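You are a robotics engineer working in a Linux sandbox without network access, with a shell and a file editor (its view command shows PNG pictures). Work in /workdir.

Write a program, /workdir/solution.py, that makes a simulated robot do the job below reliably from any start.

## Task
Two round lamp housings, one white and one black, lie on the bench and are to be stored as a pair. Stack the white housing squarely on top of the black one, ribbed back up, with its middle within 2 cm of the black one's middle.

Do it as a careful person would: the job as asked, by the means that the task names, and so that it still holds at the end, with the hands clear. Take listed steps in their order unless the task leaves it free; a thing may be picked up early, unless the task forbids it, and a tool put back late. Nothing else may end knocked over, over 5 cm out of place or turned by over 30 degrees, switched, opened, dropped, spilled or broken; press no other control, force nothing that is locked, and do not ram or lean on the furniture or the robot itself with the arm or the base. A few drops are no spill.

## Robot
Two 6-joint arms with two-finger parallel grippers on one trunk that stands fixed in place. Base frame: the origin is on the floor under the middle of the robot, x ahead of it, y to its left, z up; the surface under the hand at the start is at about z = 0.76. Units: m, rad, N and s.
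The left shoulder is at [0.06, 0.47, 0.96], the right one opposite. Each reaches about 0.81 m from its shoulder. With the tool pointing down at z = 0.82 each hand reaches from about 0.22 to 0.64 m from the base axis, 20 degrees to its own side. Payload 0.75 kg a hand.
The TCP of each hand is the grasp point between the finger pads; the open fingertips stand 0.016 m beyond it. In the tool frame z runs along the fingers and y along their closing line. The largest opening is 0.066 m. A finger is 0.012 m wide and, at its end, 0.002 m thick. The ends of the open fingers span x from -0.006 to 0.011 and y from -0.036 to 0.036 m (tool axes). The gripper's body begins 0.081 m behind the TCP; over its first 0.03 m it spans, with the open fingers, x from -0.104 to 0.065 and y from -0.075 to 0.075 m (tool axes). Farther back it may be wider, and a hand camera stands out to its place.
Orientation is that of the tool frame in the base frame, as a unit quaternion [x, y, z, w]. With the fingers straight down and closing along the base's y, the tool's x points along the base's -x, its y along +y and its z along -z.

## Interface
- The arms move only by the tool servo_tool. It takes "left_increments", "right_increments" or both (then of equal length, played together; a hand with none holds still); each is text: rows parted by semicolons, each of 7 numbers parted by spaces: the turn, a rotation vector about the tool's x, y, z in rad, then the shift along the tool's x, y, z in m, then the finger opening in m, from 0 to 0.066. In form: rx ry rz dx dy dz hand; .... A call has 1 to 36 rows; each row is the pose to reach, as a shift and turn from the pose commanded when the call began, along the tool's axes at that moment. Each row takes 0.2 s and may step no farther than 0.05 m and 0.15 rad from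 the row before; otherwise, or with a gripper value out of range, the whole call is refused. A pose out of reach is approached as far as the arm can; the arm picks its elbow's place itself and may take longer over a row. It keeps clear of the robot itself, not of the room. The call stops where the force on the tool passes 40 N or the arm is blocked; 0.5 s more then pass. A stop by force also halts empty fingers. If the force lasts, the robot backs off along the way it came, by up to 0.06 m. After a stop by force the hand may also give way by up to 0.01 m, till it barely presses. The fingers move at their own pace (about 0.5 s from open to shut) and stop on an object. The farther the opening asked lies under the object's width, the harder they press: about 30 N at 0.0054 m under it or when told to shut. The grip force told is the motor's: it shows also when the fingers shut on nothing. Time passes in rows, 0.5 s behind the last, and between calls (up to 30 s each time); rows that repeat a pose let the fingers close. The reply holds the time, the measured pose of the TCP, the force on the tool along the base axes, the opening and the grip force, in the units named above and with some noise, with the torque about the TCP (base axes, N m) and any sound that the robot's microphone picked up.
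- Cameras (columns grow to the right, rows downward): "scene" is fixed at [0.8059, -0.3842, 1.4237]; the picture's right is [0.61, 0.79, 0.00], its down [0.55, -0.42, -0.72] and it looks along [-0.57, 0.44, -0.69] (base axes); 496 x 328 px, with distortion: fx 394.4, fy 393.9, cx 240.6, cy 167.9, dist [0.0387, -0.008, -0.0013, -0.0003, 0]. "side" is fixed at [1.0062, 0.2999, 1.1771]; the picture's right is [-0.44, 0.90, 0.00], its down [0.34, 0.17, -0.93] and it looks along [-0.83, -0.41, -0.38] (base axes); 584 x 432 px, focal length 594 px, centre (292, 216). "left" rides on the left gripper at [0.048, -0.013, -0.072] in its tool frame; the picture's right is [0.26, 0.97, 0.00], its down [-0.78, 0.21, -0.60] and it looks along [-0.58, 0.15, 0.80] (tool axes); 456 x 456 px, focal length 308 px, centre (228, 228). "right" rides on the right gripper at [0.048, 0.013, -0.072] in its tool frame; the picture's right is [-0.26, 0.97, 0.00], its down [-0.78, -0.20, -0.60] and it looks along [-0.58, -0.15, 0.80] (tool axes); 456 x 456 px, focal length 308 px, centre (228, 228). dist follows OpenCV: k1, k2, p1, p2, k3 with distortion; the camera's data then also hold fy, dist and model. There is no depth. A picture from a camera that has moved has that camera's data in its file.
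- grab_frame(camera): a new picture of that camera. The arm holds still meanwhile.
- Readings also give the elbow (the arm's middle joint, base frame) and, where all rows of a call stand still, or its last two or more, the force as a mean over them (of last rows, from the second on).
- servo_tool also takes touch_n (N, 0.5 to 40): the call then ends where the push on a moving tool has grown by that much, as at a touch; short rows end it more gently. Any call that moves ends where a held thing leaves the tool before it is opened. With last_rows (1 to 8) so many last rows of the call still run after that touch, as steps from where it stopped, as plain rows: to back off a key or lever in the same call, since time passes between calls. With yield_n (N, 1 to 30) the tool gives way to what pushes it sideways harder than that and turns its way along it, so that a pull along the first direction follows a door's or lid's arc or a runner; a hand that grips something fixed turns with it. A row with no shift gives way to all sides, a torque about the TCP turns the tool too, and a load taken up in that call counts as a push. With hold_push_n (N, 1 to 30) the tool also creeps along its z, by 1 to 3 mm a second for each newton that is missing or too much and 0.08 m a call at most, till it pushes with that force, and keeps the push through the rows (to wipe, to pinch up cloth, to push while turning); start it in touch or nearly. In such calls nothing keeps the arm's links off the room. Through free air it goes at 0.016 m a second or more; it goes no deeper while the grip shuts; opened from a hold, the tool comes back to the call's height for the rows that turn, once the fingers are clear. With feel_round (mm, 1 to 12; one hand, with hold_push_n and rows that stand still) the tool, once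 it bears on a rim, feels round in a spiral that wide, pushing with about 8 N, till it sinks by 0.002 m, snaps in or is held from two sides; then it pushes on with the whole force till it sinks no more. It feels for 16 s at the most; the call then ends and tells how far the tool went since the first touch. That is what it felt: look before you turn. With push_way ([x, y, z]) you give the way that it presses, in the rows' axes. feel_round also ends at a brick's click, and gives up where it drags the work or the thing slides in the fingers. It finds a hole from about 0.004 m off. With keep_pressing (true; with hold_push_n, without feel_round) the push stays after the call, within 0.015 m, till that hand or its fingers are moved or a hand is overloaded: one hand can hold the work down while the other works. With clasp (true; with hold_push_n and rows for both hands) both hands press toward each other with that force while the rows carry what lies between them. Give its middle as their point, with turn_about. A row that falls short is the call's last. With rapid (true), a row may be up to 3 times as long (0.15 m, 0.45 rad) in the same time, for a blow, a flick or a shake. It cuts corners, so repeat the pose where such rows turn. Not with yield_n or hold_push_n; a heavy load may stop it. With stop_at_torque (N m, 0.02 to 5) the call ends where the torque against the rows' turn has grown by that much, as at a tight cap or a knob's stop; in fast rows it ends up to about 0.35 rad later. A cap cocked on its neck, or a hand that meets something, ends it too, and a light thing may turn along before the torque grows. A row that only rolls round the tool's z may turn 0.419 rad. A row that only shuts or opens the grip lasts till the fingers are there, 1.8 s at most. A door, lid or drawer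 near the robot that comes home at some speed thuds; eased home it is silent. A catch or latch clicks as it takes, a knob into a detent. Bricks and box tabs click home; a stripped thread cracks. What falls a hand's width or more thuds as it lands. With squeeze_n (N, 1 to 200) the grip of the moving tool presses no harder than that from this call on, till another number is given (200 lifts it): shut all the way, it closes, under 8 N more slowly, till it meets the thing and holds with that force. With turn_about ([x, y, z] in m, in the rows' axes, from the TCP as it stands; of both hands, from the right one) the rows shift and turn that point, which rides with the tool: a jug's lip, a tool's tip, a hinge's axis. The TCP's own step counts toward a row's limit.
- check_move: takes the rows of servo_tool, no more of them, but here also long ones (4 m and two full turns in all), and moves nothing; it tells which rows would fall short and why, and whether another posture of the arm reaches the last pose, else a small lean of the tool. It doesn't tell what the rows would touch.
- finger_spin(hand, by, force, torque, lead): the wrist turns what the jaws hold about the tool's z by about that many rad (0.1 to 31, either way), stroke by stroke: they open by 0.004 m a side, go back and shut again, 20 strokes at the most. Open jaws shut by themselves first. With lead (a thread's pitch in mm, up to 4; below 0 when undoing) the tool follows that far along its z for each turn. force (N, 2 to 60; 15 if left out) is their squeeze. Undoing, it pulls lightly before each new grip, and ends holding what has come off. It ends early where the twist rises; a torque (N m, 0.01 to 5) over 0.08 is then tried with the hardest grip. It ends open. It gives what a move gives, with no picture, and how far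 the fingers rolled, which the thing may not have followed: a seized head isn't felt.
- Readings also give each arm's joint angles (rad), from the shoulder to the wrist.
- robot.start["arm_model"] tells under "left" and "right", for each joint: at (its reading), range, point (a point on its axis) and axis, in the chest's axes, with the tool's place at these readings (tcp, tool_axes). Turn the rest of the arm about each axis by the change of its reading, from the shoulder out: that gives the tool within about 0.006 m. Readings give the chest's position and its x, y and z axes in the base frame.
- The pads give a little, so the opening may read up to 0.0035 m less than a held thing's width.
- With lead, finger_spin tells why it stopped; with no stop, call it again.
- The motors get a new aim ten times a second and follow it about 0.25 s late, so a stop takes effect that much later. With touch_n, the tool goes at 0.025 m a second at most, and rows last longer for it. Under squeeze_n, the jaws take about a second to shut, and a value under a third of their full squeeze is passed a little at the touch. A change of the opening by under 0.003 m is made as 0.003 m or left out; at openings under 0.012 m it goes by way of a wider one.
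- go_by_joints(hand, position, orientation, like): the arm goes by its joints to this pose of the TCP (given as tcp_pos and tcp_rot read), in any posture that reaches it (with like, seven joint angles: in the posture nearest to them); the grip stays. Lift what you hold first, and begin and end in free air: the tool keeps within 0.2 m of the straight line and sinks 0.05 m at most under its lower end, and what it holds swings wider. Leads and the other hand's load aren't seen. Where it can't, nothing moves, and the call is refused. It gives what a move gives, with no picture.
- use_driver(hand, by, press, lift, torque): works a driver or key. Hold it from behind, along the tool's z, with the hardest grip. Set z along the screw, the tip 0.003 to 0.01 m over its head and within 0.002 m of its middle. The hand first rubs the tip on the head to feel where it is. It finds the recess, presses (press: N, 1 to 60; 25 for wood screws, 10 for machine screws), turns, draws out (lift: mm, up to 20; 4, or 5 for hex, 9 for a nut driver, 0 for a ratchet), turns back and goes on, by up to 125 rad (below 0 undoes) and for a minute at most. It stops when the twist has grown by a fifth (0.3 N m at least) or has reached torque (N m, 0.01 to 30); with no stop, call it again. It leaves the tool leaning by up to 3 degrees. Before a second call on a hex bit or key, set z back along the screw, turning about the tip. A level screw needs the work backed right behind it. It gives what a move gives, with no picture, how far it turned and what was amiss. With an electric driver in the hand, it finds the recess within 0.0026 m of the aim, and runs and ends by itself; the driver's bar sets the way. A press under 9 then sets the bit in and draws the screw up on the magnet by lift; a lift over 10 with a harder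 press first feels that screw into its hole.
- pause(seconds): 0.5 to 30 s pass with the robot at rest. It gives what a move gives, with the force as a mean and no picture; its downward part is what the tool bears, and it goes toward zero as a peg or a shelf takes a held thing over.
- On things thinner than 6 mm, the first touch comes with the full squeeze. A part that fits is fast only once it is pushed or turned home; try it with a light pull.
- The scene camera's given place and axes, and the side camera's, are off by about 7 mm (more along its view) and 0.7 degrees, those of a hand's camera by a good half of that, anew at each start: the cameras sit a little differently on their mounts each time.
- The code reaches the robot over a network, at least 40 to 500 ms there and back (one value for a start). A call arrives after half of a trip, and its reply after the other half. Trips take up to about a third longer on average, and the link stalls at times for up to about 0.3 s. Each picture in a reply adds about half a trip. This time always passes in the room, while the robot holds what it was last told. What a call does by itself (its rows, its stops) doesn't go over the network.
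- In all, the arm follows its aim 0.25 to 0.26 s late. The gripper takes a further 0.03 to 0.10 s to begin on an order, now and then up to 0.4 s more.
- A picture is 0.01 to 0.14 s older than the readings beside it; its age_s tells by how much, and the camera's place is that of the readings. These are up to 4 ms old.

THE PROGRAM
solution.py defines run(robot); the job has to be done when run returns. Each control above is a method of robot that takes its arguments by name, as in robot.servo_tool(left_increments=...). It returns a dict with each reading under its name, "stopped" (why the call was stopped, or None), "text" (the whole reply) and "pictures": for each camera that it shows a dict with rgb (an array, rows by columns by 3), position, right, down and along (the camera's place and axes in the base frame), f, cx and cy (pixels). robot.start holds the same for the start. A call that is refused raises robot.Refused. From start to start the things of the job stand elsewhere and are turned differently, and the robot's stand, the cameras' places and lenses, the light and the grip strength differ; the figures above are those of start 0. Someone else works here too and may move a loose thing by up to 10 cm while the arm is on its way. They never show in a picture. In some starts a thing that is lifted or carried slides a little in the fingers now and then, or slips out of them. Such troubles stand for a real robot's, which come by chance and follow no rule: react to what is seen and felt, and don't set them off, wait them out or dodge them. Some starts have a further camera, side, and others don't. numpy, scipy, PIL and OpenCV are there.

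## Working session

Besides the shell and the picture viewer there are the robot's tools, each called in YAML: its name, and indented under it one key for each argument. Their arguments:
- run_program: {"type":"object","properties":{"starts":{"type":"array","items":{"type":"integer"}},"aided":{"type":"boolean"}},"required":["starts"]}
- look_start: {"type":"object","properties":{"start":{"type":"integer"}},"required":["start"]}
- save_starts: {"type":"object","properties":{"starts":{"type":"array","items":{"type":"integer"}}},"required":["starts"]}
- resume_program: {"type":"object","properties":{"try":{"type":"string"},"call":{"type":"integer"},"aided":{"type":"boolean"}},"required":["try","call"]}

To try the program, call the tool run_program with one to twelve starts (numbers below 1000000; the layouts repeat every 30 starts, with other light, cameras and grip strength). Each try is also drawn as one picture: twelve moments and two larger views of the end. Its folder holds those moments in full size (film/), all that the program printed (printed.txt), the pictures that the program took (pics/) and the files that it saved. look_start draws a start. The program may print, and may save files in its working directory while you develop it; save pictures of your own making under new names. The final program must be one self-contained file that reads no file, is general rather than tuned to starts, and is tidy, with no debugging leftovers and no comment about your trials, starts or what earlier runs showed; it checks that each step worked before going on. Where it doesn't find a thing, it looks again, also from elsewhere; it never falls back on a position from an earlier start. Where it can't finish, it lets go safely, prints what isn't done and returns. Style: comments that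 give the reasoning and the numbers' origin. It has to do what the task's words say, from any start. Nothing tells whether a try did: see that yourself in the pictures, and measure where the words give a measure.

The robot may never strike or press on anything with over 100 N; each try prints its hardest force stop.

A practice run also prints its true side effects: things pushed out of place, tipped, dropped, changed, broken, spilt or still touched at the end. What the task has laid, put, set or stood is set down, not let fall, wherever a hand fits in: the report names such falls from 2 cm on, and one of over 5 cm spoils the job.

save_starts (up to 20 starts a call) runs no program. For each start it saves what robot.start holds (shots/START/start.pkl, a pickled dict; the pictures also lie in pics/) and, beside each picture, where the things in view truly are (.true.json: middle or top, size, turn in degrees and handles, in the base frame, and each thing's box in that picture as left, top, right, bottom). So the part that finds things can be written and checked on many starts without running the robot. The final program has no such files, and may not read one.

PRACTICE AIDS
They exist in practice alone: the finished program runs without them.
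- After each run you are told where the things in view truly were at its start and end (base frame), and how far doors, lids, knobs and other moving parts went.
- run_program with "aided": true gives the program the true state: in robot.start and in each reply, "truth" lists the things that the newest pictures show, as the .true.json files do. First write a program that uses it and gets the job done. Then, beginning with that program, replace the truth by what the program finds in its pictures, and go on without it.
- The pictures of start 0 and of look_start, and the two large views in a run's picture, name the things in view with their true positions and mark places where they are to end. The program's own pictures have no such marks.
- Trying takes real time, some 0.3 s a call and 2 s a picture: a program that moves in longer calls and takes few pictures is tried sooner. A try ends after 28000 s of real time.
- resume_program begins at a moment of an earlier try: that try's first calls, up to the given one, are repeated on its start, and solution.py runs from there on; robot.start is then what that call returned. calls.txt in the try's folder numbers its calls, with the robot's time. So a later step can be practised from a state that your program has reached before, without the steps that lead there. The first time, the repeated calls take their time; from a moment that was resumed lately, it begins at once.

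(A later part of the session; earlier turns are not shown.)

```bash
cd /workdir && wc -l src/*.py && cat src/a_head.py && cat dev/mk.sh
```

```text
  139 src/a_head.py
  339 src/b_vision.py
  184 src/c_robot.py
  460 src/d_job.py
 1122 total
"""Stack the white lamp housing squarely on the black one, ribbed back up.

A housing is 172 mm across and the jaws open to 66 mm, so the only holds that it offers are its
two spring clips, which stand opposite each other. One pinched clip is enough to bring it, low over
the bench, to where both arms reach it. For the lift onto the black one each hand pinches a clip,
so that it cannot swing.

The arms' readings are off by millimetres and degrees, so each hand is steered by its own camera,
which shares those errors; the fixed cameras only tell where to begin. Whatever goes amiss, the
answer is the same: set the housing down, let go, look afresh and plan from what is seen.

Poses are 4 x 4 frames in the base frame. A housing's frame has its origin in the middle of its
foot, z through its ribbed back and x toward a clip. Units: m, rad.
"""
from contextlib import suppress

import cv2
import numpy as np
from scipy.optimize import least_squares
from scipy.spatial.transform import Rotation

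HANDS = ("left", "right")
UP = np.array([0.0, 0.0, 1.0])
BENCH_Z = 0.76  # given; heights that matter are taken from where the housing lay

# The housing's shape as circles (radius, height), measured in close pictures of it.
FLANGE_LOW, FLANGE_TOP = (0.086, 0.002), (0.086, 0.0027)
STEP = (0.073, 0.012)
DRUM_TOP = (0.067, 0.035)
BACK_Z = 0.037  # the ribbed back with its middle hole
STACK_Z = 0.0403  # the foot of one housing that stands on another's hinges

# The outline of a finger as its hand's camera sees it (tool frame, y outward from the pad),
# measured in the pictures: the near edge up to the tip, across the tip, back along the far edge.
FINGER = np.array([[0.0169, 0.0205, -0.025], [0.0087, 0.0022, 0.016], [0.0087, -0.0002, 0.016],
                   [-0.001, -0.0002, 0.016], [-0.0208, 0.0052, -0.04]])
KNUCKLE = np.array([[x, y, z] for x, z in ((0.019, -0.03), (-0.03, -0.07)) for y in (0.007, 0.1)])
FINGERTIP = np.array([0.004, 0.0, 0.016])  # the middle of that tip
OPEN, SHUT = 0.066, 0.0


class Trouble(Exception):
    """A step did not work out, or the bench is not as it was when the step was planned."""


# ---------------------------------------------------------------------------------- geometry

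def frame(origin=(0, 0, 0), turn=(0, 0, 0)):
    """The frame, or array of frames, at these origins, turned by these rotation vectors."""
    origin, turn = np.broadcast_arrays(np.array(origin, float), np.array(turn, float))
    pose = np.zeros(origin.shape[:-1] + (4, 4))
    axes = Rotation.from_rotvec(turn.reshape(-1, 3).copy()).as_matrix()
    pose[..., :3, :3] = axes.reshape(origin.shape + (3,))
    pose[..., :3, 3] = origin
    pose[..., 3, 3] = 1
    return pose


def spin(angle):
    return frame(turn=np.multiply.outer(angle, UP))


def level(xy, height=0.0, yaw=0.0):
    """The frame of a housing held level, with its foot so high over the bench."""
    xy = np.asarray(xy, float)
    z = np.full(xy.shape[:-1] + (1,), BENCH_Z + height)
    return frame(np.concatenate([xy, z], -1)) @ spin(yaw)


def placed(pose, points):
    return np.asarray(points) @ np.swapaxes(pose[..., :3, :3], -1, -2) + pose[..., None, :3, 3]


def xy_of(pose):
    return pose[..., :2, 3]


def yaw_of(pose):
    return np.arctan2(pose[..., 1, 0], pose[..., 0, 0])


def unturned(pose):
    return pose @ spin(-yaw_of(pose))


def lean_of(pose):
    return np.arccos(min(pose[2, 2], 1))


def length(vectors):
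    return np.linalg.norm(vectors, axis=-1)


def wrap(angle, period=2 * np.pi):
    return (angle + period / 2) % period - period / 2


def increment(start, end):
    """The turn and the shift from one frame to another, along the first one's axes."""
    change = np.linalg.inv(start) @ end
    return np.r_[Rotation.from_matrix(change[:3, :3]).as_rotvec(), change[:3, 3]]


def between(start, end, share):
    turn, shift = np.split(share * increment(start, end), 2)
    return start @ frame(shift, turn)


def circle(radius, height, count):
    angles = np.arange(count) * 2 * np.pi / count
    return np.c_[radius * np.cos(angles), radius * np.sin(angles), np.full(count, height)]


def grid(middle, reach, pitch):
    """Points in the plane, up to `reach` (one number, or one for x and y each) from the middle."""
    xs, ys = (np.arange(-r, r + pitch / 2, pitch) for r in np.broadcast_to(reach, 2))
    return np.stack(np.meshgrid(xs, ys), -1).reshape(-1, 2) + middle


def rim_apart(pose, other):
    """How far the rim of a housing at one pose is from the rim of one at the other, at the most."""
    return length(placed(pose - other, circle(*FLANGE_LOW, 8))).max(-1)


def resting(xy, black_xy, yaw=0.0):
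    """How the white housing lies when let go at xy: on the black one, aslant on it, or beside."""
    away = np.asarray(xy) - black_xy
    apart = np.maximum(length(away), 1e-6)
    on_top = apart < DRUM_TOP[0]
    # Aslant, its outer rim is on the bench and its underside on the edge of the black one's back.
    overlap = FLANGE_TOP[0] - DRUM_TOP[0]
    aslant = ~on_top & (apart < FLANGE_TOP[0] + DRUM_TOP[0])
    slope = np.where(aslant, np.arctan2(STACK_Z, apart + overlap), 0.0)
    height = np.where(on_top, STACK_Z, FLANGE_TOP[0] * np.sin(slope))
    hinge = np.stack([-away[..., 1], away[..., 0], 0 * apart], -1) / apart[..., None]
    origin = np.concatenate([xy, BENCH_Z + height[..., None]], -1)
    return frame(origin, hinge * slope[..., None]) @ spin(yaw)


#!/bin/bash
cd /workdir; cat src/[a-d]_*.py > solution.py
[ "$1" = final ] || cat dev/trace.py >> solution.py
python3 -c "import ast;ast.parse(open('solution.py').read())"
```

```bash
cd /workdir && cat src/b_vision.py
```

```text
# ------------------------------------------------------------------------------------ vision
# Both housings are colourless, the bench and the card on it are brown. So things are told apart by
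# their tint, log(red / blue), which no lamp's brightness changes: within 0.1 of zero on a housing,
# 0.28 and more on the bench. The white one is 1.4 times as bright as the bench and more, the black
# one at most about as bright.

# A fitted height or lean may stray this far from its guess at the price of one pixel's misfit.
SLACK = np.array([0.03, 0.1, 0.1])
# A fit errs by up to twice its doubt. One that is SHARP tells height and lean better than the arms'
# readings; chance edges on the robot or in the room, taken for a housing, are more than VAGUE.
SHARP, VAGUE = 0.003, 0.025


def ramp(values, low, high):
    return np.clip((values - low) / (high - low), 0, 1)


def sample(image, pixels):
    """The image between its pixels; 0 outside of it."""
    if pixels.size == 0:
        return np.zeros(pixels.shape[:-1])
    table = np.asarray(pixels, np.float32).reshape(-1, pixels.shape[-2], 2)
    return cv2.remap(image, table, None, cv2.INTER_LINEAR).reshape(pixels.shape[:-1])


class View:
    """A picture with its camera, and a mask of the pixels that nothing known stands in front of."""

    def __init__(self, picture):
        self.origin = np.array(picture["position"], float)
        axes = np.array([picture[name] for name in ("right", "down", "along")], float)
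        self.axes = Rotation.from_matrix(axes).as_matrix()
        self.focal = np.array([picture["f"], picture.get("fy") or picture["f"]], float)
        self.centre = np.array([picture["cx"], picture["cy"]], float) - 0.5
        self.distortion = np.zeros(5) if picture.get("dist") is None else picture["dist"]
        # The blur takes the grain out; the 4 keeps the tint of nearly black pixels steady.
        rgb = cv2.GaussianBlur(picture["rgb"].astype(np.float32), (0, 0), 0.7) + 4
        self.red, self.green, self.blue = cv2.split(rgb)
        red, self.light, blue = cv2.split(cv2.GaussianBlur(rgb, (0, 0), 1.0))
        self.tint = np.log(red / blue)
        brown = self.light[self.tint > 0.28]
        self.bench_light = np.median(brown) if brown.size else np.median(self.light)
        self.clear = np.ones(self.light.shape, np.float32)

    def frame(self):
        return frame(self.origin, Rotation.from_matrix(self.axes.T).as_rotvec())

    def project(self, points):
        local = (np.asarray(points) - self.origin) @ self.axes.T
        x, y = (np.clip(local[..., i] / np.maximum(local[..., 2], 1e-3), -9, 9) for i in (0, 1))
        k1, k2, p1, p2, k3 = self.distortion
        r2 = np.minimum(x * x + y * y, 1.5)  # far outside the picture the polynomial folds back
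        radial = 1 + r2 * (k1 + r2 * (k2 + r2 * k3))
        bent = [x * radial + 2 * p1 * x * y + p2 * (r2 + 2 * x * x),
                y * radial + p1 * (r2 + 2 * y * y) + 2 * p2 * x * y]
        return np.stack(bent, -1) * self.focal + self.centre

    def scale(self, pose):
        """Pixels to the metre at that pose."""
        return self.focal[0] / length(pose[:3, 3] - self.origin)

    def shows(self, pixels):
        return sample(self.clear, pixels) > 0.99

    def hide(self, pixels, margin=4):
        """Mask the convex patch that these pixels span."""
        hull = cv2.convexHull(np.round(pixels).astype(np.int32))
        cv2.fillConvexPoly(self.clear, hull, 0)
        cv2.polylines(self.clear, [hull], True, 0, 2 * margin)

    def hide_housing(self, pose):
        body = np.vstack([circle(*FLANGE_LOW, 48), circle(DRUM_TOP[0], STACK_Z, 48)])
        self.hide(self.project(placed(pose, body)), max(2, round(0.002 * self.scale(pose))))

    def hide_ball(self, middle, radius):
        if (middle - self.origin) @ self.axes[2] > radius:
            self.hide(self.project(middle + circle(radius, 0, 12) @ self.axes))

    def hide_arm(self, tool, elbow):
        """Mask a dark arm, lest it pass for the black housing: fingers, body, then the links."""
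        fingers, body, wrist = placed(tool, [[0, 0, -0.03], [-0.02, 0, -0.11], [0, 0, -0.2]])
        self.hide_ball(fingers, 0.045)
        self.hide_ball(body, 0.08)
        for middle in np.vstack([np.linspace(body, wrist, 4), np.linspace(wrist, elbow, 9)]):
            self.hide_ball(middle, 0.045)

    def hide_own_fingers(self, tool, opening):
        for finger in finger_outlines(opening):
            pixels = self.project(placed(tool, finger))
            # Both edges run on straight to the picture's border.
            pixels[[0, 4]] += 4 * (pixels[[0, 4]] - pixels[[1, 3]])
            self.hide(pixels)
        if opening < 0.05:
            # Closing jaws bring their knuckles into view, which leave only a wedge between them.
            for side in (-1, 1):
                self.hide(self.project(placed(tool, (KNUCKLE + [0, opening / 2, 0]) * [1, side, 1])))


def finger_outlines(opening):
    return [(FINGER + [0, opening / 2, 0]) * [1, side, 1] for side in (-1, 1)]


def mount_error(view, tool, opening):
    """Where a hand's camera truly sits, from where its own open fingers appear.

    Gives the shift from its stated place (tool axes) and the share of the outline that agrees.
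    """
    points, outward = [], []
    for side, finger in zip((1, -1), finger_outlines(opening)):
        for corner, count in ((0, 14), (2, 5), (3, 20)):
            edge = placed(tool, np.linspace(finger[corner], finger[corner + 1], count + 2)[1:-1])
            du, dv = np.diff(view.project(edge[[0, -1]]), axis=0)[0]
            points.append(edge)
            outward.append(np.tile(side * np.array([dv, -du]) / np.hypot(du, dv), (count, 1)))
    points, outward = np.vstack(points), np.vstack(outward)

    # First try all shifts up to four times the stated error: dark finger inside, brighter outside.
    shifts = np.vstack([np.c_[across, np.full(len(across), depth)]
                        for across in [grid(0, 0.013, 0.001)]
                        for depth in np.linspace(-0.015, 0.015, 11)]) @ view.axes
    pixels = view.project(points - shifts[:, None])
    inside, outside = (sample(view.red, pixels + step * outward) for step in (-4, 4))
    agreement = ramp(outside - inside, 15, 45) * (inside > 0) * (inside < 85)
    shift = shifts[np.argmax(agreement.mean(1))]

    for reach in (8, 4):
        steps = np.arange(-reach - 1, reach + 1.1, 0.5)
        pixels = view.project(points - shift)
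        profile = sample(view.red, pixels[:, None] + steps[:, None] * outward[:, None])
        rise = profile[:, 4:] - profile[:, :-4]
        found = pixels + steps[2:-2][rise.argmax(1)][:, None] * outward
        sharp = (rise.max(1) > 15) & (profile.min(1) > 0)
        if sharp.sum() < 20:
            return np.zeros(3), 0.0
        result = least_squares(
            lambda trial: np.sum((view.project(points - trial) - found) * outward, 1)[sharp],
            shift, loss="cauchy", x_scale=1e-3)
        shift = result.x
    return tool[:3, :3].T @ shift, np.sum(np.abs(result.fun) < 1.5) / len(points)


def likeness(view, colour, poses):
    """For each pose, from 0 to 1: how far the housing's colour lies inside it, and none all round."""
    inner = view.project(placed(poses, np.vstack(
        [circle(0.03, BACK_Z, 8), circle(0.058, BACK_Z, 16), circle(0.078, FLANGE_TOP[1], 24)])))
    # All round means 14 mm beyond the flange, or beyond the drum where that hides the flange.
    middle = view.project(placed(poses, [[0, 0, 0.015]]))
    low, high = (view.project(placed(poses, circle(*ring, 24))) for ring in ((0.1, 0), (0.08, BACK_Z)))
    outer = np.where((length(high - middle) > length(low - middle))[..., None], high, low)

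    grey = ramp(view.tint, 0.24, 0.14)
    bright = ramp(view.light / view.bench_light, 1.15, 1.4).astype(np.float32)
    own = grey * (bright if colour == "white" else 1 - bright)
    around = 1 - grey
    if colour == "white":
        around = np.maximum(around, 0.7 * (1 - bright))  # it may lie on the black one
    score = 1.0
    for image, pixels in ((own, inner), (around, outer)):
        shown = view.shows(pixels)
        score *= (sample(image, pixels) * shown).sum(1) / (shown.sum(1) + 4)  # few points, low score
    return score


def outline(view, pose):
    """Points of the housing that lie on its outline in the picture, their normals and weights."""
    rings = [circle(*ring, 90) for ring in (FLANGE_LOW, FLANGE_TOP, DRUM_TOP, STEP)]
    pixels = [view.project(placed(pose, ring)) for ring in rings]
    hulls = [cv2.convexHull(np.vstack(part).astype(np.float32)) for part in (pixels[:2], pixels[2:])]
    rows = []
    # The drum's top is a row of fins: a ragged edge, which counts for less.
    for ring, curve, weight in zip(rings, pixels, (1.0, 1.0, 0.4)):
        du, dv = (np.roll(curve, -1, 0) - np.roll(curve, 1, 0)).T
        normals = np.c_[dv, -du] / (np.hypot(du, dv)[:, None] + 1e-9)
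        normals *= np.sign(np.sum(normals * (curve - curve.mean(0))))
        for point, normal, beyond in zip(ring, normals, (curve + 0.2 * normals).tolist()):
            if all(cv2.pointPolygonTest(hull, tuple(beyond), False) < 0 for hull in hulls):
                rows.append([*point, *normal, weight])
    rows = np.reshape(rows, (-1, 6))
    return rows[:, :3], rows[:, 3:5], rows[:, 5]


def edges(view, colour, pixels, normals, reach):
    """Along each normal, the step from housing to background: its pixel, and whether there is one."""
    steps = np.arange(-reach - 3, reach + 3.1, 0.5)
    lines = pixels[:, None] + steps[:, None] * normals[:, None]
    tint, light, shown = sample(view.tint, lines), sample(view.light, lines), view.shows(lines)
    inside, outside = np.s_[:, :-12], np.s_[:, 12:]  # 3 pixels to either side of each step
    border = (tint[outside] > np.maximum(tint[inside] + 0.1, 0.17))
    if colour == "white":
        profile = -sample(view.blue, lines)
        border |= light[outside] < np.minimum(0.55 * light[inside], view.bench_light)
        border &= light[inside] > 0.8 * view.bench_light
    else:
        profile = sample(view.red - view.blue, lines)
    border &= (tint[inside] < 0.2) & shown[inside] & shown[outside]
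    steps = steps[6:-6]
    rise = np.where(border, profile[:, 8:-4] - profile[:, 4:-8], 0) * (1 - 0.3 * (steps / reach) ** 2)
    best = rise.argmax(1)
    found = (rise.max(1) > 4) & (np.abs(steps[best]) < reach)
    return pixels + steps[best][:, None] * normals, found


def middle_hole(view, pose):
    """The pixel of the dark hole in the middle of the back, or None if that isn't plain to see."""
    scale = view.scale(pose)
    reach = max(3, int(0.012 * scale))
    patch = np.round(view.project(placed(pose, [[0, 0, BACK_Z]]))) + grid(0, reach, 1)
    shown = view.shows(patch)
    if shown.mean() < 0.9:
        return None
    # Blurred to the hole's size, so that the thin shadows between the ribs fade.
    light = sample(cv2.GaussianBlur(view.green, (0, 0), max(0.7, 0.0022 * scale)), patch)
    patch, light = patch[shown], light[shown]
    darkest, usual = light.argmin(), np.median(light)
    if light[darkest] > 0.72 * usual or np.abs(patch[darkest] - patch.mean(0)).max() > reach - 1:
        return None
    weights = np.maximum((usual + light[darkest]) / 2 - light, 0)
    weights *= length(patch - patch[darkest]) <= 0.006 * scale + 1
    return weights @ patch / weights.sum()


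class Match:
    """What a picture shows within `reach` of the outline of a housing that lies about at `pose`."""

    def __init__(self, view, colour, pose, reach):
        self.view, self.pose, self.doubt = view, pose, np.inf
        points, normals, weights = outline(view, pose)
        pixels = view.project(placed(pose, points))
        targets, found = edges(view, colour, pixels, normals, max(3, round(reach * view.scale(pose))))
        self.points, self.targets = points[found], targets[found]
        self.normals = normals[found] * weights[found, None]
        self.shown = view.shows(pixels).sum()
        self.hole = middle_hole(view, pose) if reach < 0.01 else None

    def misfit(self, pose):
        """By how many pixels a housing at that pose misses each edge point, and the hole."""
        parts = [np.sum((self.view.project(placed(pose, self.points)) - self.targets) * self.normals, 1)]
        if self.hole is not None:
            # The hole tells height from distance, so it counts as much as six edge points.
            parts += 6 * [self.view.project(placed(pose, [[0, 0, BACK_Z]]))[0] - self.hole]
        return np.concatenate(parts)

    def confirmed(self):
        """The number of edge points within a pixel, or 0.6 mm, of the outline."""
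        near = max(1, 0.0006 * self.view.scale(self.pose))
        return np.sum(np.abs(self.misfit(self.pose)[:len(self.points)]) < near)


def nudged(pose, change):
    """The pose shifted by change[:3] and leant about the base's x and y by change[3:]."""
    return frame(pose[:3, 3] + change[:3], [*change[3:], 0]) @ frame(-pose[:3, 3]) @ pose


def best_changes(residuals, start, outlier):
    """Changes for `nudged` that make the residuals least; those over `outlier` count for little.

    Also gives the doubt: how far the first five changes would put the rim off, if each residual
    were a pixel off. It is some millimetres for a whole outline, and centimetres for one side of it.
    """
    scale = np.resize([0.01, 0.01, 0.01, 0.1, 0.1], len(start))
    result = least_squares(residuals, start, loss="cauchy", f_scale=outlier, x_scale=scale)
    variances = np.diag(np.linalg.inv(result.jac.T @ result.jac + np.eye(len(start))))
    return result.x, np.sqrt(variances[:3].sum() + FLANGE_TOP[0] ** 2 * variances[3:5].sum())


def fit(view, colour, guess, reaches=(0.02, 0.012, 0.006, 0.004, 0.003)):
    """Shift and lean the guess till its outline lies on the picture's edges: a Match, or None."""
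    def residuals(trial):
        return np.r_[match.misfit(nudged(guess, trial)), trial[2:] / SLACK]

    change = np.zeros(5)
    for reach in reaches:  # from a rough guess to the nearest edges
        match = Match(view, colour, nudged(guess, change), reach)
        if len(match.points) < 12:
            return None
        change, match.doubt = best_changes(residuals, change, max(0.6, reach * view.scale(guess) / 8))
    match.pose = nudged(guess, change)
    return match if match.confirmed() >= max(16, 0.5 * match.shown) and match.doubt < VAGUE else None


def find(view, colour, poses):
    """Look for a housing at all these poses, and fit the three likeliest: the best Match, or None."""
    scores, matches = likeness(view, colour, poses), []
    while len(matches) < 3 and scores.max() > 0.2:
        pose = poses[scores.argmax()]
        matches.append(fit(view, colour, pose))
        scores[rim_apart(poses, pose) < 0.015] = 0  # so near, the fit would end in the same place
    return max(filter(None, matches), key=Match.confirmed, default=None)


def fit_together(pairs):
    """The white housing's frame in the black one's, and the doubt, from (white, black) Matches.

    The black one lies flat, so it tells each camera's true place and lean, whatever the readings
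    say. Two hands' cameras that face each other give this frame to 0.5 mm and 0.7 degrees.
    """
    white, black = pairs[0]
    guess = np.linalg.inv(unturned(black.pose)) @ unturned(white.pose)

    def residuals(changes):
        shared, *own = changes.reshape(-1, 5)
        parts = []
        for (white, black), change in zip(pairs, own):
            below = nudged(black.pose, change)
            above = unturned(below) @ nudged(guess, shared) @ spin(yaw_of(white.pose))
            parts += [black.misfit(below), white.misfit(above), change[2:] / SLACK]
        return np.concatenate(parts)

    changes = np.zeros(5 + 5 * len(pairs))
    for outlier in (4, 0.6):
        changes, doubt = best_changes(residuals, changes, outlier)
    return nudged(guess, changes[:5]), doubt


def white_from_black(pairs):
    """As `fit_together`, but only from the pairs that are plain in themselves; there may be none."""
    doubts = [fit_together([pair])[1] for pair in pairs]
    plain = [pairs[index] for index in np.argsort(doubts) if doubts[index] < VAGUE]
    return fit_together(plain) if plain else (None, np.inf)


def toward_clip(view, pose):
    """The white housing's pose, turned by the least that points its x at a clip; or None."""
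    # The dark parts: the hinge on the back's edge, and the blade sloping down to the flange.
    hinge = [(0.067, across, 0.036) for across in (-0.014, -0.008, 0.008, 0.014)]
    blade = [(radius, across, height) for across in (-0.005, 0, 0.005)
             for radius, height in ((0.072, 0.032), (0.077, 0.0255), (0.082, 0.019))]
    clips = np.vstack([hinge + blade, np.multiply(hinge + blade, [-1, -1, 1])])
    turned = pose @ spin(np.radians(np.arange(-90, 90)))
    pixels = view.project(placed(turned, clips))
    back = view.project(placed(pose, circle(0.04, BACK_Z, 24)))
    if not view.shows(back).any():
        return None
    white = np.median(sample(view.light, back)[view.shows(back)])
    dark = (ramp(sample(view.light, pixels) / white, 0.45, 0.25) * view.shows(pixels)).mean(1)
    dark = np.mean([np.roll(dark, degrees) for degrees in range(-3, 4)], 0)
    return turned[dark.argmax()] if dark.max() > 0.12 else None
```

```bash
cd /workdir && cat src/c_robot.py
```

```text
# --------------------------------------------------------------------------------- the robot

BAND = 0.06  # the most that friction in a shoulder makes up; beyond it the hand is held back


class Arm:
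    """One arm: its reach, and the friction in its shoulder."""

    def __init__(self, start, hand):
        model = start["arm_model"][hand]
        joints = np.array([model["point"][i] for i in (1, 3, 5)] + [model["tcp"]])
        self.shoulder = joints[0] + start["chest position"]
        self.upper, self.fore, self.to_tcp = length(np.diff(joints, axis=0))
        self.jaws = OPEN
        # The shoulder sticks till its aim leads it by an angle: this one down, that one up. The
        # two lie 0.03 to 0.05 rad apart, which is 2 to 3 cm at the hand. They are learnt in moving.
        self.leads = np.zeros(2)
        self.aim = None  # the shoulder's, where known

    def wrist(self, tools):
        """From the shoulder to the wrist, for these tool frames."""
        return tools[..., :3, 3] - self.to_tcp * tools[..., :3, 2] - self.shoulder

    def slope(self, tools, link, other):
        """The slope of the line to the wrist, and a link's angle to it by the law of cosines."""
        wrist = self.wrist(tools)
        stretch = length(wrist)
        cosine = (stretch ** 2 + link ** 2 - other ** 2) / (2 * stretch * link)
        return np.arcsin(wrist[..., 2] / stretch), np.arccos(np.clip(cosine, -1, 1))

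    def ease(self, tools):
        """1 where the arm reaches a tool frame freely, falling to 0 where it just stalls."""
        wrist = self.wrist(tools)
        forearm = np.subtract(*self.slope(tools, self.fore, self.upper))
        along = np.sum(wrist[..., :2] * tools[..., :2, 2], -1) / length(wrist[..., :2])
        bend = np.arccos(np.clip(np.cos(forearm) * along + np.sin(forearm) * tools[..., 2, 2], -1, 1))
        # An arm stalls within 6 mm of its full stretch and within 10 degrees of a straight wrist,
        # and the wrist's range ends at 1.83 rad.
        spare = self.upper + self.fore - 0.006 - length(wrist)
        return np.minimum(np.min([spare / 0.04, (bend - 0.175) / 0.25, (1.8 - bend) / 0.2], axis=0), 1)

    def shoulder_angle(self, tool):
        return np.add(*self.slope(tool, self.upper, self.fore))

    def raised(self, tool, angle):
        """That tool frame with the shoulder alone turned up by the angle."""
        axis = np.cross(self.wrist(tool), UP)
        return frame(self.shoulder, axis / length(axis) * angle) @ frame(-self.shoulder) @ tool

    def lead(self, start, end):
        """The lead for a move; one of under 0.001 rad gets only a share of it."""
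        way = self.shoulder_angle(end) - self.shoulder_angle(start)
        return np.interp(way, [-0.001, 0.001], self.leads)

    def aims(self, path):
        """The frames to ask for so that the hand follows a path that begins where it is."""
        rest = self.leads.mean()
        now = rest if self.aim is None else self.aim - self.shoulder_angle(path[0])
        now = np.clip(now, rest - BAND / 2, rest + BAND / 2)
        lead = self.lead(path[0], path[-1])
        # At the end the lead is taken back, or the shoulder would creep on by 0.6 mm a second.
        return [self.raised(tool, lead - now) for tool in path] + [self.raised(path[-1], rest - now)]

    def learn(self, start, end, reached):
        """What the shoulder has fallen short by in a move is added to its lead that way."""
        start, end, reached = map(self.shoulder_angle, (start, end, reached))
        self.aim = end + self.leads.mean()
        if abs(end - start) > 0.001:
            up = int(end > start)
            self.leads[up] += end - reached
            band = np.clip(self.leads[1] - self.leads[0], 0, BAND)
            self.leads[up] = self.leads[1 - up] + (band if up else -band)


class Arms(dict):
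    """Both arms by name. Moves the hands to frames in the base frame."""

    def __init__(self, robot):
        super().__init__({hand: Arm(robot.start, hand) for hand in HANDS})
        self.robot = robot
        self.state = robot.start

    def tool(self, hand):
        turn = Rotation.from_quat(self.state[f"{hand}_tcp_rot"]).as_rotvec()
        return frame(self.state[f"{hand}_tcp_pos"], turn)

    def opening(self, hand):
        return self.state[f"{hand}_width"]

    def miss(self, hand, goal):
        """How far the hand is from that frame; a turn counts as at 10 cm from its axis."""
        turn, shift = np.split(increment(self.tool(hand), goal), 2)
        return max(length(shift), 0.1 * length(turn))

    def move(self, goals, step):
        """Move these hands together in straight lines toward their goals, by at most `step` a row.

        The rows are reckoned from where a hand is, not from where it was told to be, so what held
        it back in the last move is made up for in this one. Only half of the last 3 mm is asked
        for: else the sticking joints hunt round the goal by a millimetre or two.
        """
        changes = np.array([increment(self.tool(hand), goal) for hand, goal in goals.items()])
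        turn = min(4 * step, 0.12)  # turns slow down along with the shifts
        count = max(length(changes[:, :3]).max() / turn, length(changes[:, 3:]).max() / step)
        count = int(np.clip(np.ceil(count), 1, 32))
        # The first row takes up the friction, and the last ones wait for the arm to come to rest.
        shares = np.minimum(np.arange(count + 3) / count, 1)
        paths = {}
        for hand, goal in goals.items():
            asked = max(0.5, 1 - 0.0015 / max(self.miss(hand, goal), 1e-6))
            paths[hand] = [between(self.tool(hand), goal, asked * share) for share in shares]
        self.play({hand: [increment(path[0], aim) for aim in self[hand].aims(path)]
                   for hand, path in paths.items()})
        for hand, (start, *_, end) in paths.items():
            arm = self[hand]
            if "out of reach" in self.state["text"]:  # the call has ended early, with the lead still on
                arm.aim = arm.shoulder_angle(self.tool(hand)) + arm.lead(start, end)
            else:
                arm.learn(start, end, self.tool(hand))

    def settle(self, goals, step, limits):
        """Move once for each limit, till every hand is that near its goal; False if none is met.

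        The limits are to widen, as an arm near its full stretch hunts round its goal by some mm.
        """
        for limit in limits:
            self.move(goals, step)
            if all(self.miss(hand, goal) < limit for hand, goal in goals.items()):
                return True
        return False

    def set_jaws(self, hand, opening):
        self[hand].jaws = opening
        # Four rows at rest cover the gripper's delay of up to 0.5 s and its stroke of 0.5 s.
        self.play({hand: np.zeros((4, 6))})

    def pause(self, seconds):
        self.state = {**self.state, **self.robot.pause(seconds=seconds)}

    def play(self, rows):
        increments = {
            f"{hand}_increments": "; ".join(
                " ".join(f"{value:.5f}" for value in [*row, self[hand].jaws]) for row in rows[hand])
            for hand in rows}
        try:
            self.state = self.robot.servo_tool(**increments)
            amiss = self.state["stopped"]
        except self.robot.Refused as refusal:
            amiss = refusal
        if amiss:
            for hand in rows:
                self[hand].aim = None
            raise Trouble(f"a move did not run to its end: {amiss}")


class Eyes:
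    """Takes pictures and makes Views of them, with the robot's own parts masked."""

    def __init__(self, robot, arms):
        self.robot, self.arms = robot, arms
        pictures = robot.start["pictures"]
        self.fixed = [camera for camera in pictures if camera not in HANDS]
        self.tool_from_camera = {
            hand: np.linalg.inv(View(pictures[hand]).frame()) @ arms.tool(hand) for hand in HANDS}
        self.mounts = dict.fromkeys(HANDS, (np.zeros(3), 0.0))

    def view(self, camera):
        reply = self.robot.grab_frame(camera=camera)
        self.arms.state = {**self.arms.state, **reply}  # the joints creep while they stand
        view = View(reply["pictures"][camera])
        if camera in HANDS:
            tool, opening = view.frame() @ self.tool_from_camera[camera], self.arms.opening(camera)
            # The dark fingers don't show against every background: go on till they did.
            if self.mounts[camera][1] < 0.8 and opening > 0.06:
                found = mount_error(view, tool, opening)
                self.mounts[camera] = max(self.mounts[camera], found, key=lambda mount: mount[1])
            view.origin += tool[:3, :3] @ self.mounts[camera][0]
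            view.hide_own_fingers(tool, opening)
        for hand in HANDS:
            if hand != camera:
                view.hide_arm(self.arms.tool(hand), self.arms.state[f"{hand}_elbow"])
        return view
```

```bash
cd /workdir && sed -n 1,330p src/d_job.py
```

```text
# ----------------------------------------------------------------------------------- the job

# Where the fingertips go, as (radius, height) in the housing's frame. From HOVER and NEAR the hand's
# camera has the whole housing between the open fingers. At GRIP the tips lie on the lower half of
# the clip's blade, 11 mm over the flange and right against the two bosses of its hinge. 5 mm farther
# out the hold is too weak, and farther in the jaws would shut on the bosses. So they half close
# at BESIDE and go in from there, which at worst pushes the housing a few millimetres.
HOVER, NEAR, BESIDE, GRIP = (0.10, 0.10), (0.088, 0.055), (0.084, 0.015), (0.078, 0.014)
CLIP_WIDTH = (0.009, 0.017)  # 14 mm, less up to 3.5 mm that the pads give
HALF_SHUT = 0.022  # between the clip's width and the 32 mm across the bosses
# The fingers lean outward from the housing. Under 15 degrees their broad roots touch its back;
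# past 45 the camera nears the bench.
TILTS = np.radians([15, 20, 25, 30, 35, 40, 45])

# The far rim may hang 12 mm lower than the readings tell (5 degrees), and a slide adds up to 10 mm.
CARRY_Z = STACK_Z + 0.022
CLEAR_Z = 0.13  # empty fingertips this high pass 5 cm over the finished stack
MEETING_DISTANCE = 0.225  # leaves 53 mm between the flanges for the fingers
PLINTH_X = 0.22  # nearer than this, a hand's camera has to stay over the robot's own plinth
MOVED = 0.136  # the 10 cm that someone may move a housing by, and the cameras' errors
ALLOWED = 0.02  # the offset between the middles that the task gives
# The white housing is hollow, and its rim (radius 70 mm) just spans the black one's back (67 mm).
# It bears on the two hinges alone, and slides off one of them if it comes down 1 mm aside or is
# pressed on aslant. So it is centred and levelled in the air, and let go from a gap of 2 mm.
GAP = 0.002
CENTRED, LEVEL = 0.0005, np.radians(0.7)  # what the two hands' cameras can tell
SURE = 0.0013  # their doubt together; one of them alone leaves two to three times as much
FLAT = np.radians(2.5)  # three times that; off a hinge it leans by 4 degrees or more
ROUNDS = 12
SEATINGS = 4  # each may nudge the black one by up to 1 cm, and it has to stay within 5 cm

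HEADINGS = np.radians(np.arange(0, 360, 10))
BENCH = grid((0.5, 0.0), (0.32, 0.65), 0.01)  # all that lies within the arms' reach
# The white housing on top of the black one but off its hinges, in the black one's frame.
ASKEW = np.vstack([frame(np.insert(grid(0, 0.032, 0.008), 2, STACK_Z - 0.004, axis=1), lean)
                   for angle in (0.17, 0.35) for lean in circle(angle, 0, 8)])
# How it can slide in the fingers, in its own frame: down from them, and swinging about the clip.
SLIDES = np.array([frame((GRIP[0] - inward, 0, 0.022 - down), (0, -swing, 0)) @ frame((-GRIP[0], 0, -0.022))
                   for inward in (-0.008, 0, 0.008) for down in np.arange(0, 0.025, 0.005)
                   for swing in np.arange(-0.1, 0.45, 0.05)])
# (x, y, heading) for the left hand to look from, 27 cm up; the right hand's are their mirror image.
# The first two also take the arms out of the fixed cameras' view.
LOOKOUTS = [(0.30, 0.42, -0.7), (0.30, 0.42, 0.1), (0.34, 0.15, 0.0), (0.45, 0.20, -0.5)]


def other_than(hand):
    return HANDS[1 - HANDS.index(hand)]


def hand_at(station, tilt):
    """The tool's frame in the housing's: fingers astride the clip, pointing down and inward."""
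    radius, height = station
    return frame((radius, 0, height), (0, tilt, 0)) @ frame(turn=(np.pi, 0, 0)) @ frame(-FINGERTIP)


# Where the empty hand may watch the black housing from, clear of the white one. Near it, straight
# across from the other hand and at about 30 degrees is best; the rest is for a shorter reach.
WATCH_COSTS, WATCH_FRAMES = map(np.array, zip(*[
    (cost + 0.3 * abs(turn) + 0.5 * abs(tilt - 0.5), spin(turn) @ hand_at(station, tilt))
    for cost, station in ((0, (0.13, 0.10)), (0.3, (0.20, 0.12)), (0.6, (0.28, 0.15)))
    for turn in (-0.5, 0, 0.5) for tilt in TILTS[1::2]]))


def around(poses, reach):
    """That pose, or these, shifted in their own plane by up to `reach` each way."""
    shifts = frame(np.insert(grid(0, reach, 0.008), 2, 0, axis=1))
    return (poses[..., None, :, :] @ shifts).reshape(-1, 4, 4)


def misread(pose):
    """Where a hand's camera may see a housing at that pose: it is 6 degrees off, 25 mm at 25 cm."""
    leans = [(0, 0), *circle(0.1, 0, 4)[:, :2]]
    return around(np.array([nudged(pose, [0, 0, height, *lean])
                            for height in np.linspace(-0.024, 0.024, 5) for lean in leans]), 0.048)


class Hold:
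    """The white housing in one hand."""

    def __init__(self, arms, hand, pose, seen):
        self.arms, self.hand = arms, hand
        self.seen = self.in_tool(seen)  # as the hand's own camera has it, with that camera's errors
        self.grip = self.in_tool(pose)  # as it is best known
        self.first_grip = self.grip

    def in_tool(self, pose):
        return np.linalg.inv(self.arms.tool(self.hand)) @ pose

    def pose(self):
        return self.arms.tool(self.hand) @ self.grip

    def holding(self):
        return self.arms.opening(self.hand) > CLIP_WIDTH[0]

    def look(self, view):
        """The housing in the hand's own picture: a Match."""
        expected = self.arms.tool(self.hand) @ self.seen
        stayed = fit(view, "white", expected, reaches=(0.004, 0.003))
        slid = find(view, "white", expected @ SLIDES)
        if stayed is None and slid is None:
            raise Trouble("the white housing is not to be seen in the hand")
        # The fingers hide most of its outline, so a slide has to fit clearly better than none.
        if stayed is None or (slid is not None and slid.confirmed() > 1.2 * stayed.confirmed()):
            return slid
        return stayed

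    def follow(self, view):
        """Make up for what the housing has sagged or slid since the last picture; gives the Match."""
        match = self.look(view)
        seen = self.in_tool(match.pose)
        self.seen, self.grip = seen, seen @ np.linalg.inv(self.seen) @ self.grip
        return match

    def check(self):
        """A hold that has given way by more than the wrist can well make up for is to be renewed."""
        if length(increment(self.first_grip, self.grip)[:2]) > np.radians(15):
            raise Trouble("the white housing has swung down in the fingers")

    def unswing(self):
        """Reckon with the grip that is left once the bench has swung the housing back level."""
        tip = placed(np.linalg.inv(self.grip), [FINGERTIP])
        self.grip = frame(FINGERTIP - placed(self.first_grip, tip)[0]) @ self.first_grip

    def toward(self, goal, step=0.008):
        """One move toward the goal; gives by how much the housing's rim then misses it."""
        self.arms.move({self.hand: goal @ np.linalg.inv(self.grip)}, step)
        if not self.holding():
            raise Trouble("the clip has slipped out of the fingers")
        return rim_apart(goal, self.pose())

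    def reach(self, goal, within, tries=5):
        return any(self.toward(goal) < within for _ in range(tries))


class Job:
    def __init__(self, robot):
        self.arms = Arms(robot)
        self.eyes = Eyes(robot, self.arms)
        self.white = None  # its frame
        self.black = None  # its xy
        self.seatings = 0

    def result(self):
        """As last seen: the offset between the middles (infinite unless stacked), and the lean."""
        stacked = abs(self.white[2, 3] - BENCH_Z - STACK_Z) < 0.012
        offset = length(xy_of(self.white) - self.black) if stacked else np.inf
        return offset, lean_of(self.white)

    # ---- looking

    def survey(self):
        """Find both housings afresh, if need be from other places."""
        for lookout in [None, *LOOKOUTS]:
            if lookout:
                x, y, heading = lookout
                self.arms.move({hand: level((x, side * y), 0.27, np.pi + side * heading)
                                @ hand_at((0, 0), 0) for hand, side in zip(HANDS, (1, -1))}, 0.03)
            if self.look_round():
                return
        raise Trouble("the two housings are not both to be seen")

    def look_round(self):
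        """Take each housing from the camera that tells it best; False if one is in no picture."""
        white_poses = level(BENCH)
        if self.black is not None:
            white_poses = np.vstack([white_poses, resting(grid(self.black, 0.15, 0.008), self.black),
                                     level(self.black) @ ASKEW])
        whites, blacks, pairs = [], [], []
        for camera in [*HANDS, *self.eyes.fixed]:
            view = self.eyes.view(camera)

            def doubt(match):
                # A hand's camera is turned by some degrees; a fixed one is off by 1 to 2 cm.
                error = 0.06 * length(match.pose[:3, 3] - view.origin) if camera in HANDS else 0.018
                return error + match.doubt

            white = find(view, "white", white_poses)
            if white is not None:
                turned = toward_clip(view, white.pose)
                if turned is not None:
                    whites.append((doubt(white), turned))
                view.hide_housing(white.pose)
            black = find(view, "black", level(BENCH))
            if black is not None:
                blacks.append((doubt(black), xy_of(black.pose)))
                if white is not None:
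                    pairs.append((white, black))
        if blacks:
            self.black = min(blacks, key=lambda entry: entry[0])[1]
        if not (whites and blacks):
            return False
        white = min(whites, key=lambda entry: entry[0])[1]
        if length(xy_of(white) - self.black) < 2 * FLANGE_TOP[0]:
            # It may lie on the black one, and only pictures of both tell how.
            relative = white_from_black(pairs)[0]
            if relative is None:
                return False
            white = level(self.black) @ relative @ spin(yaw_of(white))
        on_bench = length(xy_of(white) - self.black) > FLANGE_TOP[0] + STEP[0]
        self.white = level(xy_of(white), 0, yaw_of(white)) if on_bench else white
        return True

    def see_white(self, hand, expected, within):
        """The white housing as this hand's camera has it, x toward the clip that it is to take."""
        view = self.eyes.view(hand)
        match = find(view, "white", misread(expected))
        pose = None if match is None else toward_clip(view, match.pose)
        if (pose is None or length(xy_of(pose) - xy_of(expected)) > within
                or abs(wrap(yaw_of(pose) - yaw_of(expected))) > 0.3):
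            raise Trouble("the white housing is not where it was")
        return pose

    def see_black(self, hand):
        """Make sure, as far as this hand's camera shows it, that the black housing is still there."""
        match = find(self.eyes.view(hand), "black", around(level(self.black), MOVED))
        # The survey and this camera may each be 2 cm off.
        if match is not None and length(xy_of(match.pose) - self.black) > 0.04:
            raise Trouble("the black housing is not where it was")

    def sight(self, hold):
        """Find the black housing from the held one; gives the doubt, infinite if it is not found."""
        pairs = []
        for cameras in (HANDS, self.eyes.fixed):
            views = {camera: self.eyes.view(camera) for camera in cameras}
            for camera, view in views.items():
                white = (hold.follow(view) if camera == hold.hand
                         else find(view, "white", misread(hold.pose())))
                if white is not None:
                    view.hide_housing(white.pose)
                    # This camera errs about the black one as it does about the white one.
                    expected = white.pose @ np.linalg.inv(hold.pose()) @ level(self.black)
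                    black = find(view, "black", around(expected, MOVED))
                    if black is not None:
                        pairs.append((white, black))
            relative, doubt = white_from_black(pairs)
            if doubt < 2 * SHARP:
                break
        if relative is not None:
            held = hold.pose()
            self.black = xy_of(held) - xy_of(relative)
            if doubt < SHARP:
                hold.grip = hold.in_tool(level(self.black) @ relative @ spin(yaw_of(held)))
        return doubt

    # ---- planning

    def watch(self, hand, white):
        """The ease and the frame for the empty hand to watch from, facing the one that holds `white`."""
        outward = -white[:2, 0]
        # If the white one comes from the watcher's side, it keeps behind it.
        middle = self.black + outward * max((xy_of(white) - self.black) @ outward, 0)
        tools = level(middle, 0, yaw_of(white) + np.pi) @ WATCH_FRAMES
        eases = self.arms[hand].ease(tools) - WATCH_COSTS
        return eases.max(), tools[eases.argmax()]

    def ways(self, hand, starts, ends):
        """For each start (rows) and end (columns): the ease of carrying with that hand, and its tilt."""
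        starts, shares = starts[:, None, None], np.r_[0, np.linspace(0, 1, 6), 1]
        turns = wrap(yaw_of(ends[:, None]) - yaw_of(starts))
        xy = xy_of(starts) + shares[:, None] * (xy_of(ends[:, None]) - xy_of(starts))
        paths = level(xy, CARRY_Z, yaw_of(starts) + shares * turns)
        paths[:, :, :1], paths[:, :, -1] = starts, ends
        eases = []
        for tilt in TILTS:
            tools = paths @ hand_at(GRIP, tilt)
            camera = placed(tools, [[0.048, 0, -0.072]])[..., 0, :]  # the gripper's lowest part
            obstacles = [camera[..., 0] < PLINTH_X, length(camera[..., :2] - self.black) < 0.13]
            lowest = np.select(obstacles, [0.1, 0.065], 0.04)
            ease = np.where(camera[..., 2] < BENCH_Z + lowest, -9, self.arms[hand].ease(tools)).min(-1)
            # A clip holds best at 25 to 30 degrees, and a short turn is better than a long one.
            eases.append(ease - 3 * (tilt - 0.45) ** 2 - 0.1 * abs(turns[..., 0]))
        return np.max(eases, axis=0), TILTS[np.argmax(eases, axis=0)]

    def meeting_places(self):
        """Poses on the bench beside the black housing, where one hand leaves the white one to the other."""
        spots = self.black + circle(MEETING_DISTANCE, 0, 24)[:, :2]
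        # There is bench as near to the robot as a housing lies; nearer may be its edge.
        inland = spots[:, 0] >= min(self.white[0, 3], self.black[0])
        return level(spots[inland, None], 0, HEADINGS).reshape(-1, 4, 4)

    def plan(self):
        """The easiest next carry: the hand, its tilt, and the white housing's frame before and after."""
        starts = np.array([self.white, self.white @ spin(np.pi)])
        stacks, meetings = level(self.black, STACK_Z, HEADINGS), self.meeting_places()
        # How well the other hand can watch, for each hand and heading over the black one.
        watching = {hand: 0.3 + np.array([self.watch(other_than(hand), end)[0] for end in stacks])
                    for hand in HANDS}
        options = []
        for hand in HANDS:
            other = other_than(hand)
            onward = np.minimum(self.ways(other, meetings @ spin(np.pi), stacks)[0], watching[other]).max(1)
            # Handing over takes a second pinch, so it has to be much easier than going straight.
            for ends, after, cost in ((stacks, watching[hand], 0), (meetings, onward, 0.35)):
                eases, tilts = self.ways(hand, starts, ends)
                eases = np.minimum(eases, after) + 0.1 * eases - cost
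                row, column = np.unravel_index(eases.argmax(), eases.shape)
                options.append((eases[row, column], hand, tilts[row, column], starts[row], ends[column]))
        return max(options, key=lambda option: option[0])[1:]

    # ---- acting

    def advance(self):
        """Carry the white housing onto the black one, or to where the other hand can."""
        hand, tilt, start, end = self.plan()
        stacking = end[2, 3] > BENCH_Z + STACK_Z / 2
        print(f"The {hand} hand carries the white housing {'onto' if stacking else 'beside'} the black one.")
        watcher = other_than(hand)
        hold = self.pinch(hand, tilt, start, self.watch(watcher, level(xy_of(start), 0, yaw_of(end)))[1])
        try:
            self.lift(hold)
            if stacking:
                self.bring_over(hold, yaw_of(end))
                self.seat(hold, yaw_of(end))
                return
            self.carry(hold, xy_of(end), yaw_of(end))
        except Trouble as trouble:
            if not hold.holding():
                raise
            print(f"Setting it down, as {trouble}.")
        self.set_down(hold)

    def pinch(self, hand, tilt, start, aside):
        """Close in on the clip by the hand's own camera and shut the jaws; the other hand goes `aside`."""
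        seen = start
        for station, within in ((HOVER, 0.04), (NEAR, 0.012)):
            goals = {hand: seen @ hand_at(station, tilt)}
            if station == HOVER:
                goals[other_than(hand)] = aside
            if not self.arms.settle(goals, 0.03, limits=(0.008, 0.01, 0.015, 0.02)):
                raise Trouble("an arm does not reach the white housing")
```

```bash
cd /workdir && sed -n 331,900p src/d_job.py
```

```text
            seen = self.see_white(hand, seen, within)
        self.see_black(other_than(hand))
        for station, opening in ((BESIDE, HALF_SHUT), (GRIP, SHUT)):
            if not self.arms.settle({hand: seen @ hand_at(station, tilt)}, 0.01, np.linspace(0.0015, 0.005, 10)):
                raise Trouble("the fingers do not get beside the clip")
            self.arms.set_jaws(hand, opening)
        if not CLIP_WIDTH[0] < self.arms.opening(hand) < CLIP_WIDTH[1]:
            raise Trouble("the fingers have missed the clip")
        # The survey tells height and lean better than this one camera.
        pose = frame((*xy_of(seen) - xy_of(start), 0)) @ start @ spin(wrap(yaw_of(seen) - yaw_of(start)))
        hold = Hold(self.arms, hand, pose, seen)
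        hold.seen = hold.in_tool(hold.look(self.eyes.view(hand)).pose)  # slides count from here
        return hold

    def lift(self, hold):
        """Straight up at first, so that its rim does not catch on a hinge, and only then level."""
        start = hold.pose()
        hold.reach(frame((0, 0, 0.012)) @ start, within=0.005)
        if not hold.reach(level(xy_of(start), CARRY_Z, yaw_of(start)), within=0.004):
            raise Trouble("the arm does not lift the white housing")

    def carry(self, hold, xy, yaw, careful=True):
        """In short legs, with a look before each whether the housing has slid in the fingers."""
        start, end = level(xy_of(hold.pose()), CARRY_Z, yaw_of(hold.pose())), level(xy, CARRY_Z, yaw)
        legs = int(np.ceil(rim_apart(start, end) / 0.04))
        for leg in range(legs):
            hold.follow(self.eyes.view(hold.hand))
            if careful:
                hold.check()
            here = between(start, end, leg / legs)
            if rim_apart(hold.pose(), here) > 0.005:
                hold.reach(here, within=0.004)
            if not hold.reach(between(start, end, (leg + 1) / legs), within=0.005) and careful:
                raise Trouble("the arm does not follow")

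    def set_down(self, hold):
        """Lower the housing onto the black one if it is over its middle, else onto the bench beside it."""
        with suppress(Trouble):
            self.sight(hold)
        away = xy_of(hold.pose()) - self.black
        if ALLOWED < length(away) < MEETING_DISTANCE - 0.02:
            with suppress(Trouble):
                spot = self.black + MEETING_DISTANCE * away / length(away)
                self.carry(hold, spot, yaw_of(hold.pose()), careful=False)
        hold.unswing()
        rest = resting(xy_of(hold.pose()), self.black, yaw_of(hold.pose()))
        for height, within in ((0.008, 0.005), (0, 0.002)):
            with suppress(Trouble):
                if hold.holding():
                    hold.reach(frame((0, 0, height)) @ rest, within)

    def bring_over(self, hold, yaw):
        """Carry it over the black one. The other hand makes way for it, then closes in to watch."""
        def post_watcher():
            watcher = other_than(hold.hand)
            post = self.watch(watcher, level(xy_of(hold.pose()), 0, yaw))[1]
            if self.arms.miss(watcher, post) > 0.02:
                self.arms.settle({watcher: post}, 0.03, limits=(0.01, 0.02))

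        post_watcher()
        self.carry(hold, self.black, yaw)
        post_watcher()

    def seat(self, hold, yaw):
        """Look and correct by turns till it hovers just over the black one's middle, and let go."""
        # The joints move by jerks of about a millimetre, so it takes some tries to hit the middle.
        # With each look the limits widen a little, lest an arm that sticks badly try for ever.
        for leeway in np.linspace(1, 3, 16):
            doubt = self.sight(hold)
            if doubt > VAGUE:
                raise Trouble("the black housing is not to be seen from the held one")
            hold.check()
            self.arms.pause(0.5)  # for new readings, as the joints have crept meanwhile
            pose = hold.pose()
            aside, above = length(xy_of(pose) - self.black), pose[2, 3] - BENCH_Z - STACK_Z - GAP
            if max(aside / CENTRED, abs(above) / SURE, lean_of(pose) / LEVEL, doubt / SURE) < leeway:
                self.seatings += 1
                self.arms.set_jaws(hold.hand, OPEN)
                return
            if aside > 0.004:
                self.bring_over(hold, yaw)
                if doubt > SHARP:  # not known well enough to go down on
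                    continue
            # From afar it stops 4 mm short, as the move itself changes the readings' errors.
            short = 0.004 if aside > 0.004 or above > 0.006 else 0
            goal = level(self.black, STACK_Z + GAP + short, yaw)
            for _ in range(3 if short else 12):
                miss = hold.toward(goal)
                if miss < 0.0015 * leeway and length(xy_of(hold.pose() - goal)) < CENTRED * leeway:
                    break
            if miss > 0.01:
                break
        raise Trouble("the white housing does not come to rest over the black one's middle")

    def withdraw(self, height=CLEAR_Z):
        """Open the jaws and draw the hands back along their fingers, up to that height."""
        for hand in HANDS:
            for _ in range(3):
                try:
                    if self.arms.opening(hand) < 0.06:
                        self.arms.set_jaws(hand, OPEN)
                    tool = self.arms.tool(hand)
                    rise = BENCH_Z + height - placed(tool, [FINGERTIP])[0, 2]
                    if rise > 0.035:
                        back = tool @ frame((0, 0, rise / min(tool[2, 2], -0.5)))
                        self.arms.settle({hand: back}, 0.015, limits=(0.02, 0.03))
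                    break
                except Trouble as trouble:
                    print(f"While letting go, {trouble}.")


def run(robot):
    job = Job(robot)
    for remaining in range(ROUNDS, -1, -1):
        offset = lean = np.inf
        try:
            job.survey()
            offset, lean = job.result()
            if remaining == 0 or (offset < ALLOWED / 2 and (lean < FLAT or job.seatings >= SEATINGS)):
                break
            job.advance()
        except Trouble as trouble:
            print(f"Looking again, as {trouble}.")
        job.withdraw()
    job.withdraw(CLEAR_Z + 0.06)
    if offset < ALLOWED:
        print(f"{'Done' if lean < FLAT else 'Not square'}: the white housing lies on the black one, "
              f"{offset * 1000:.0f} mm off its middle and {np.degrees(lean):.0f} degrees off level.")
    else:
        print("Not done: the white housing is not seen to lie on the black one within 2 cm of its middle.")
```

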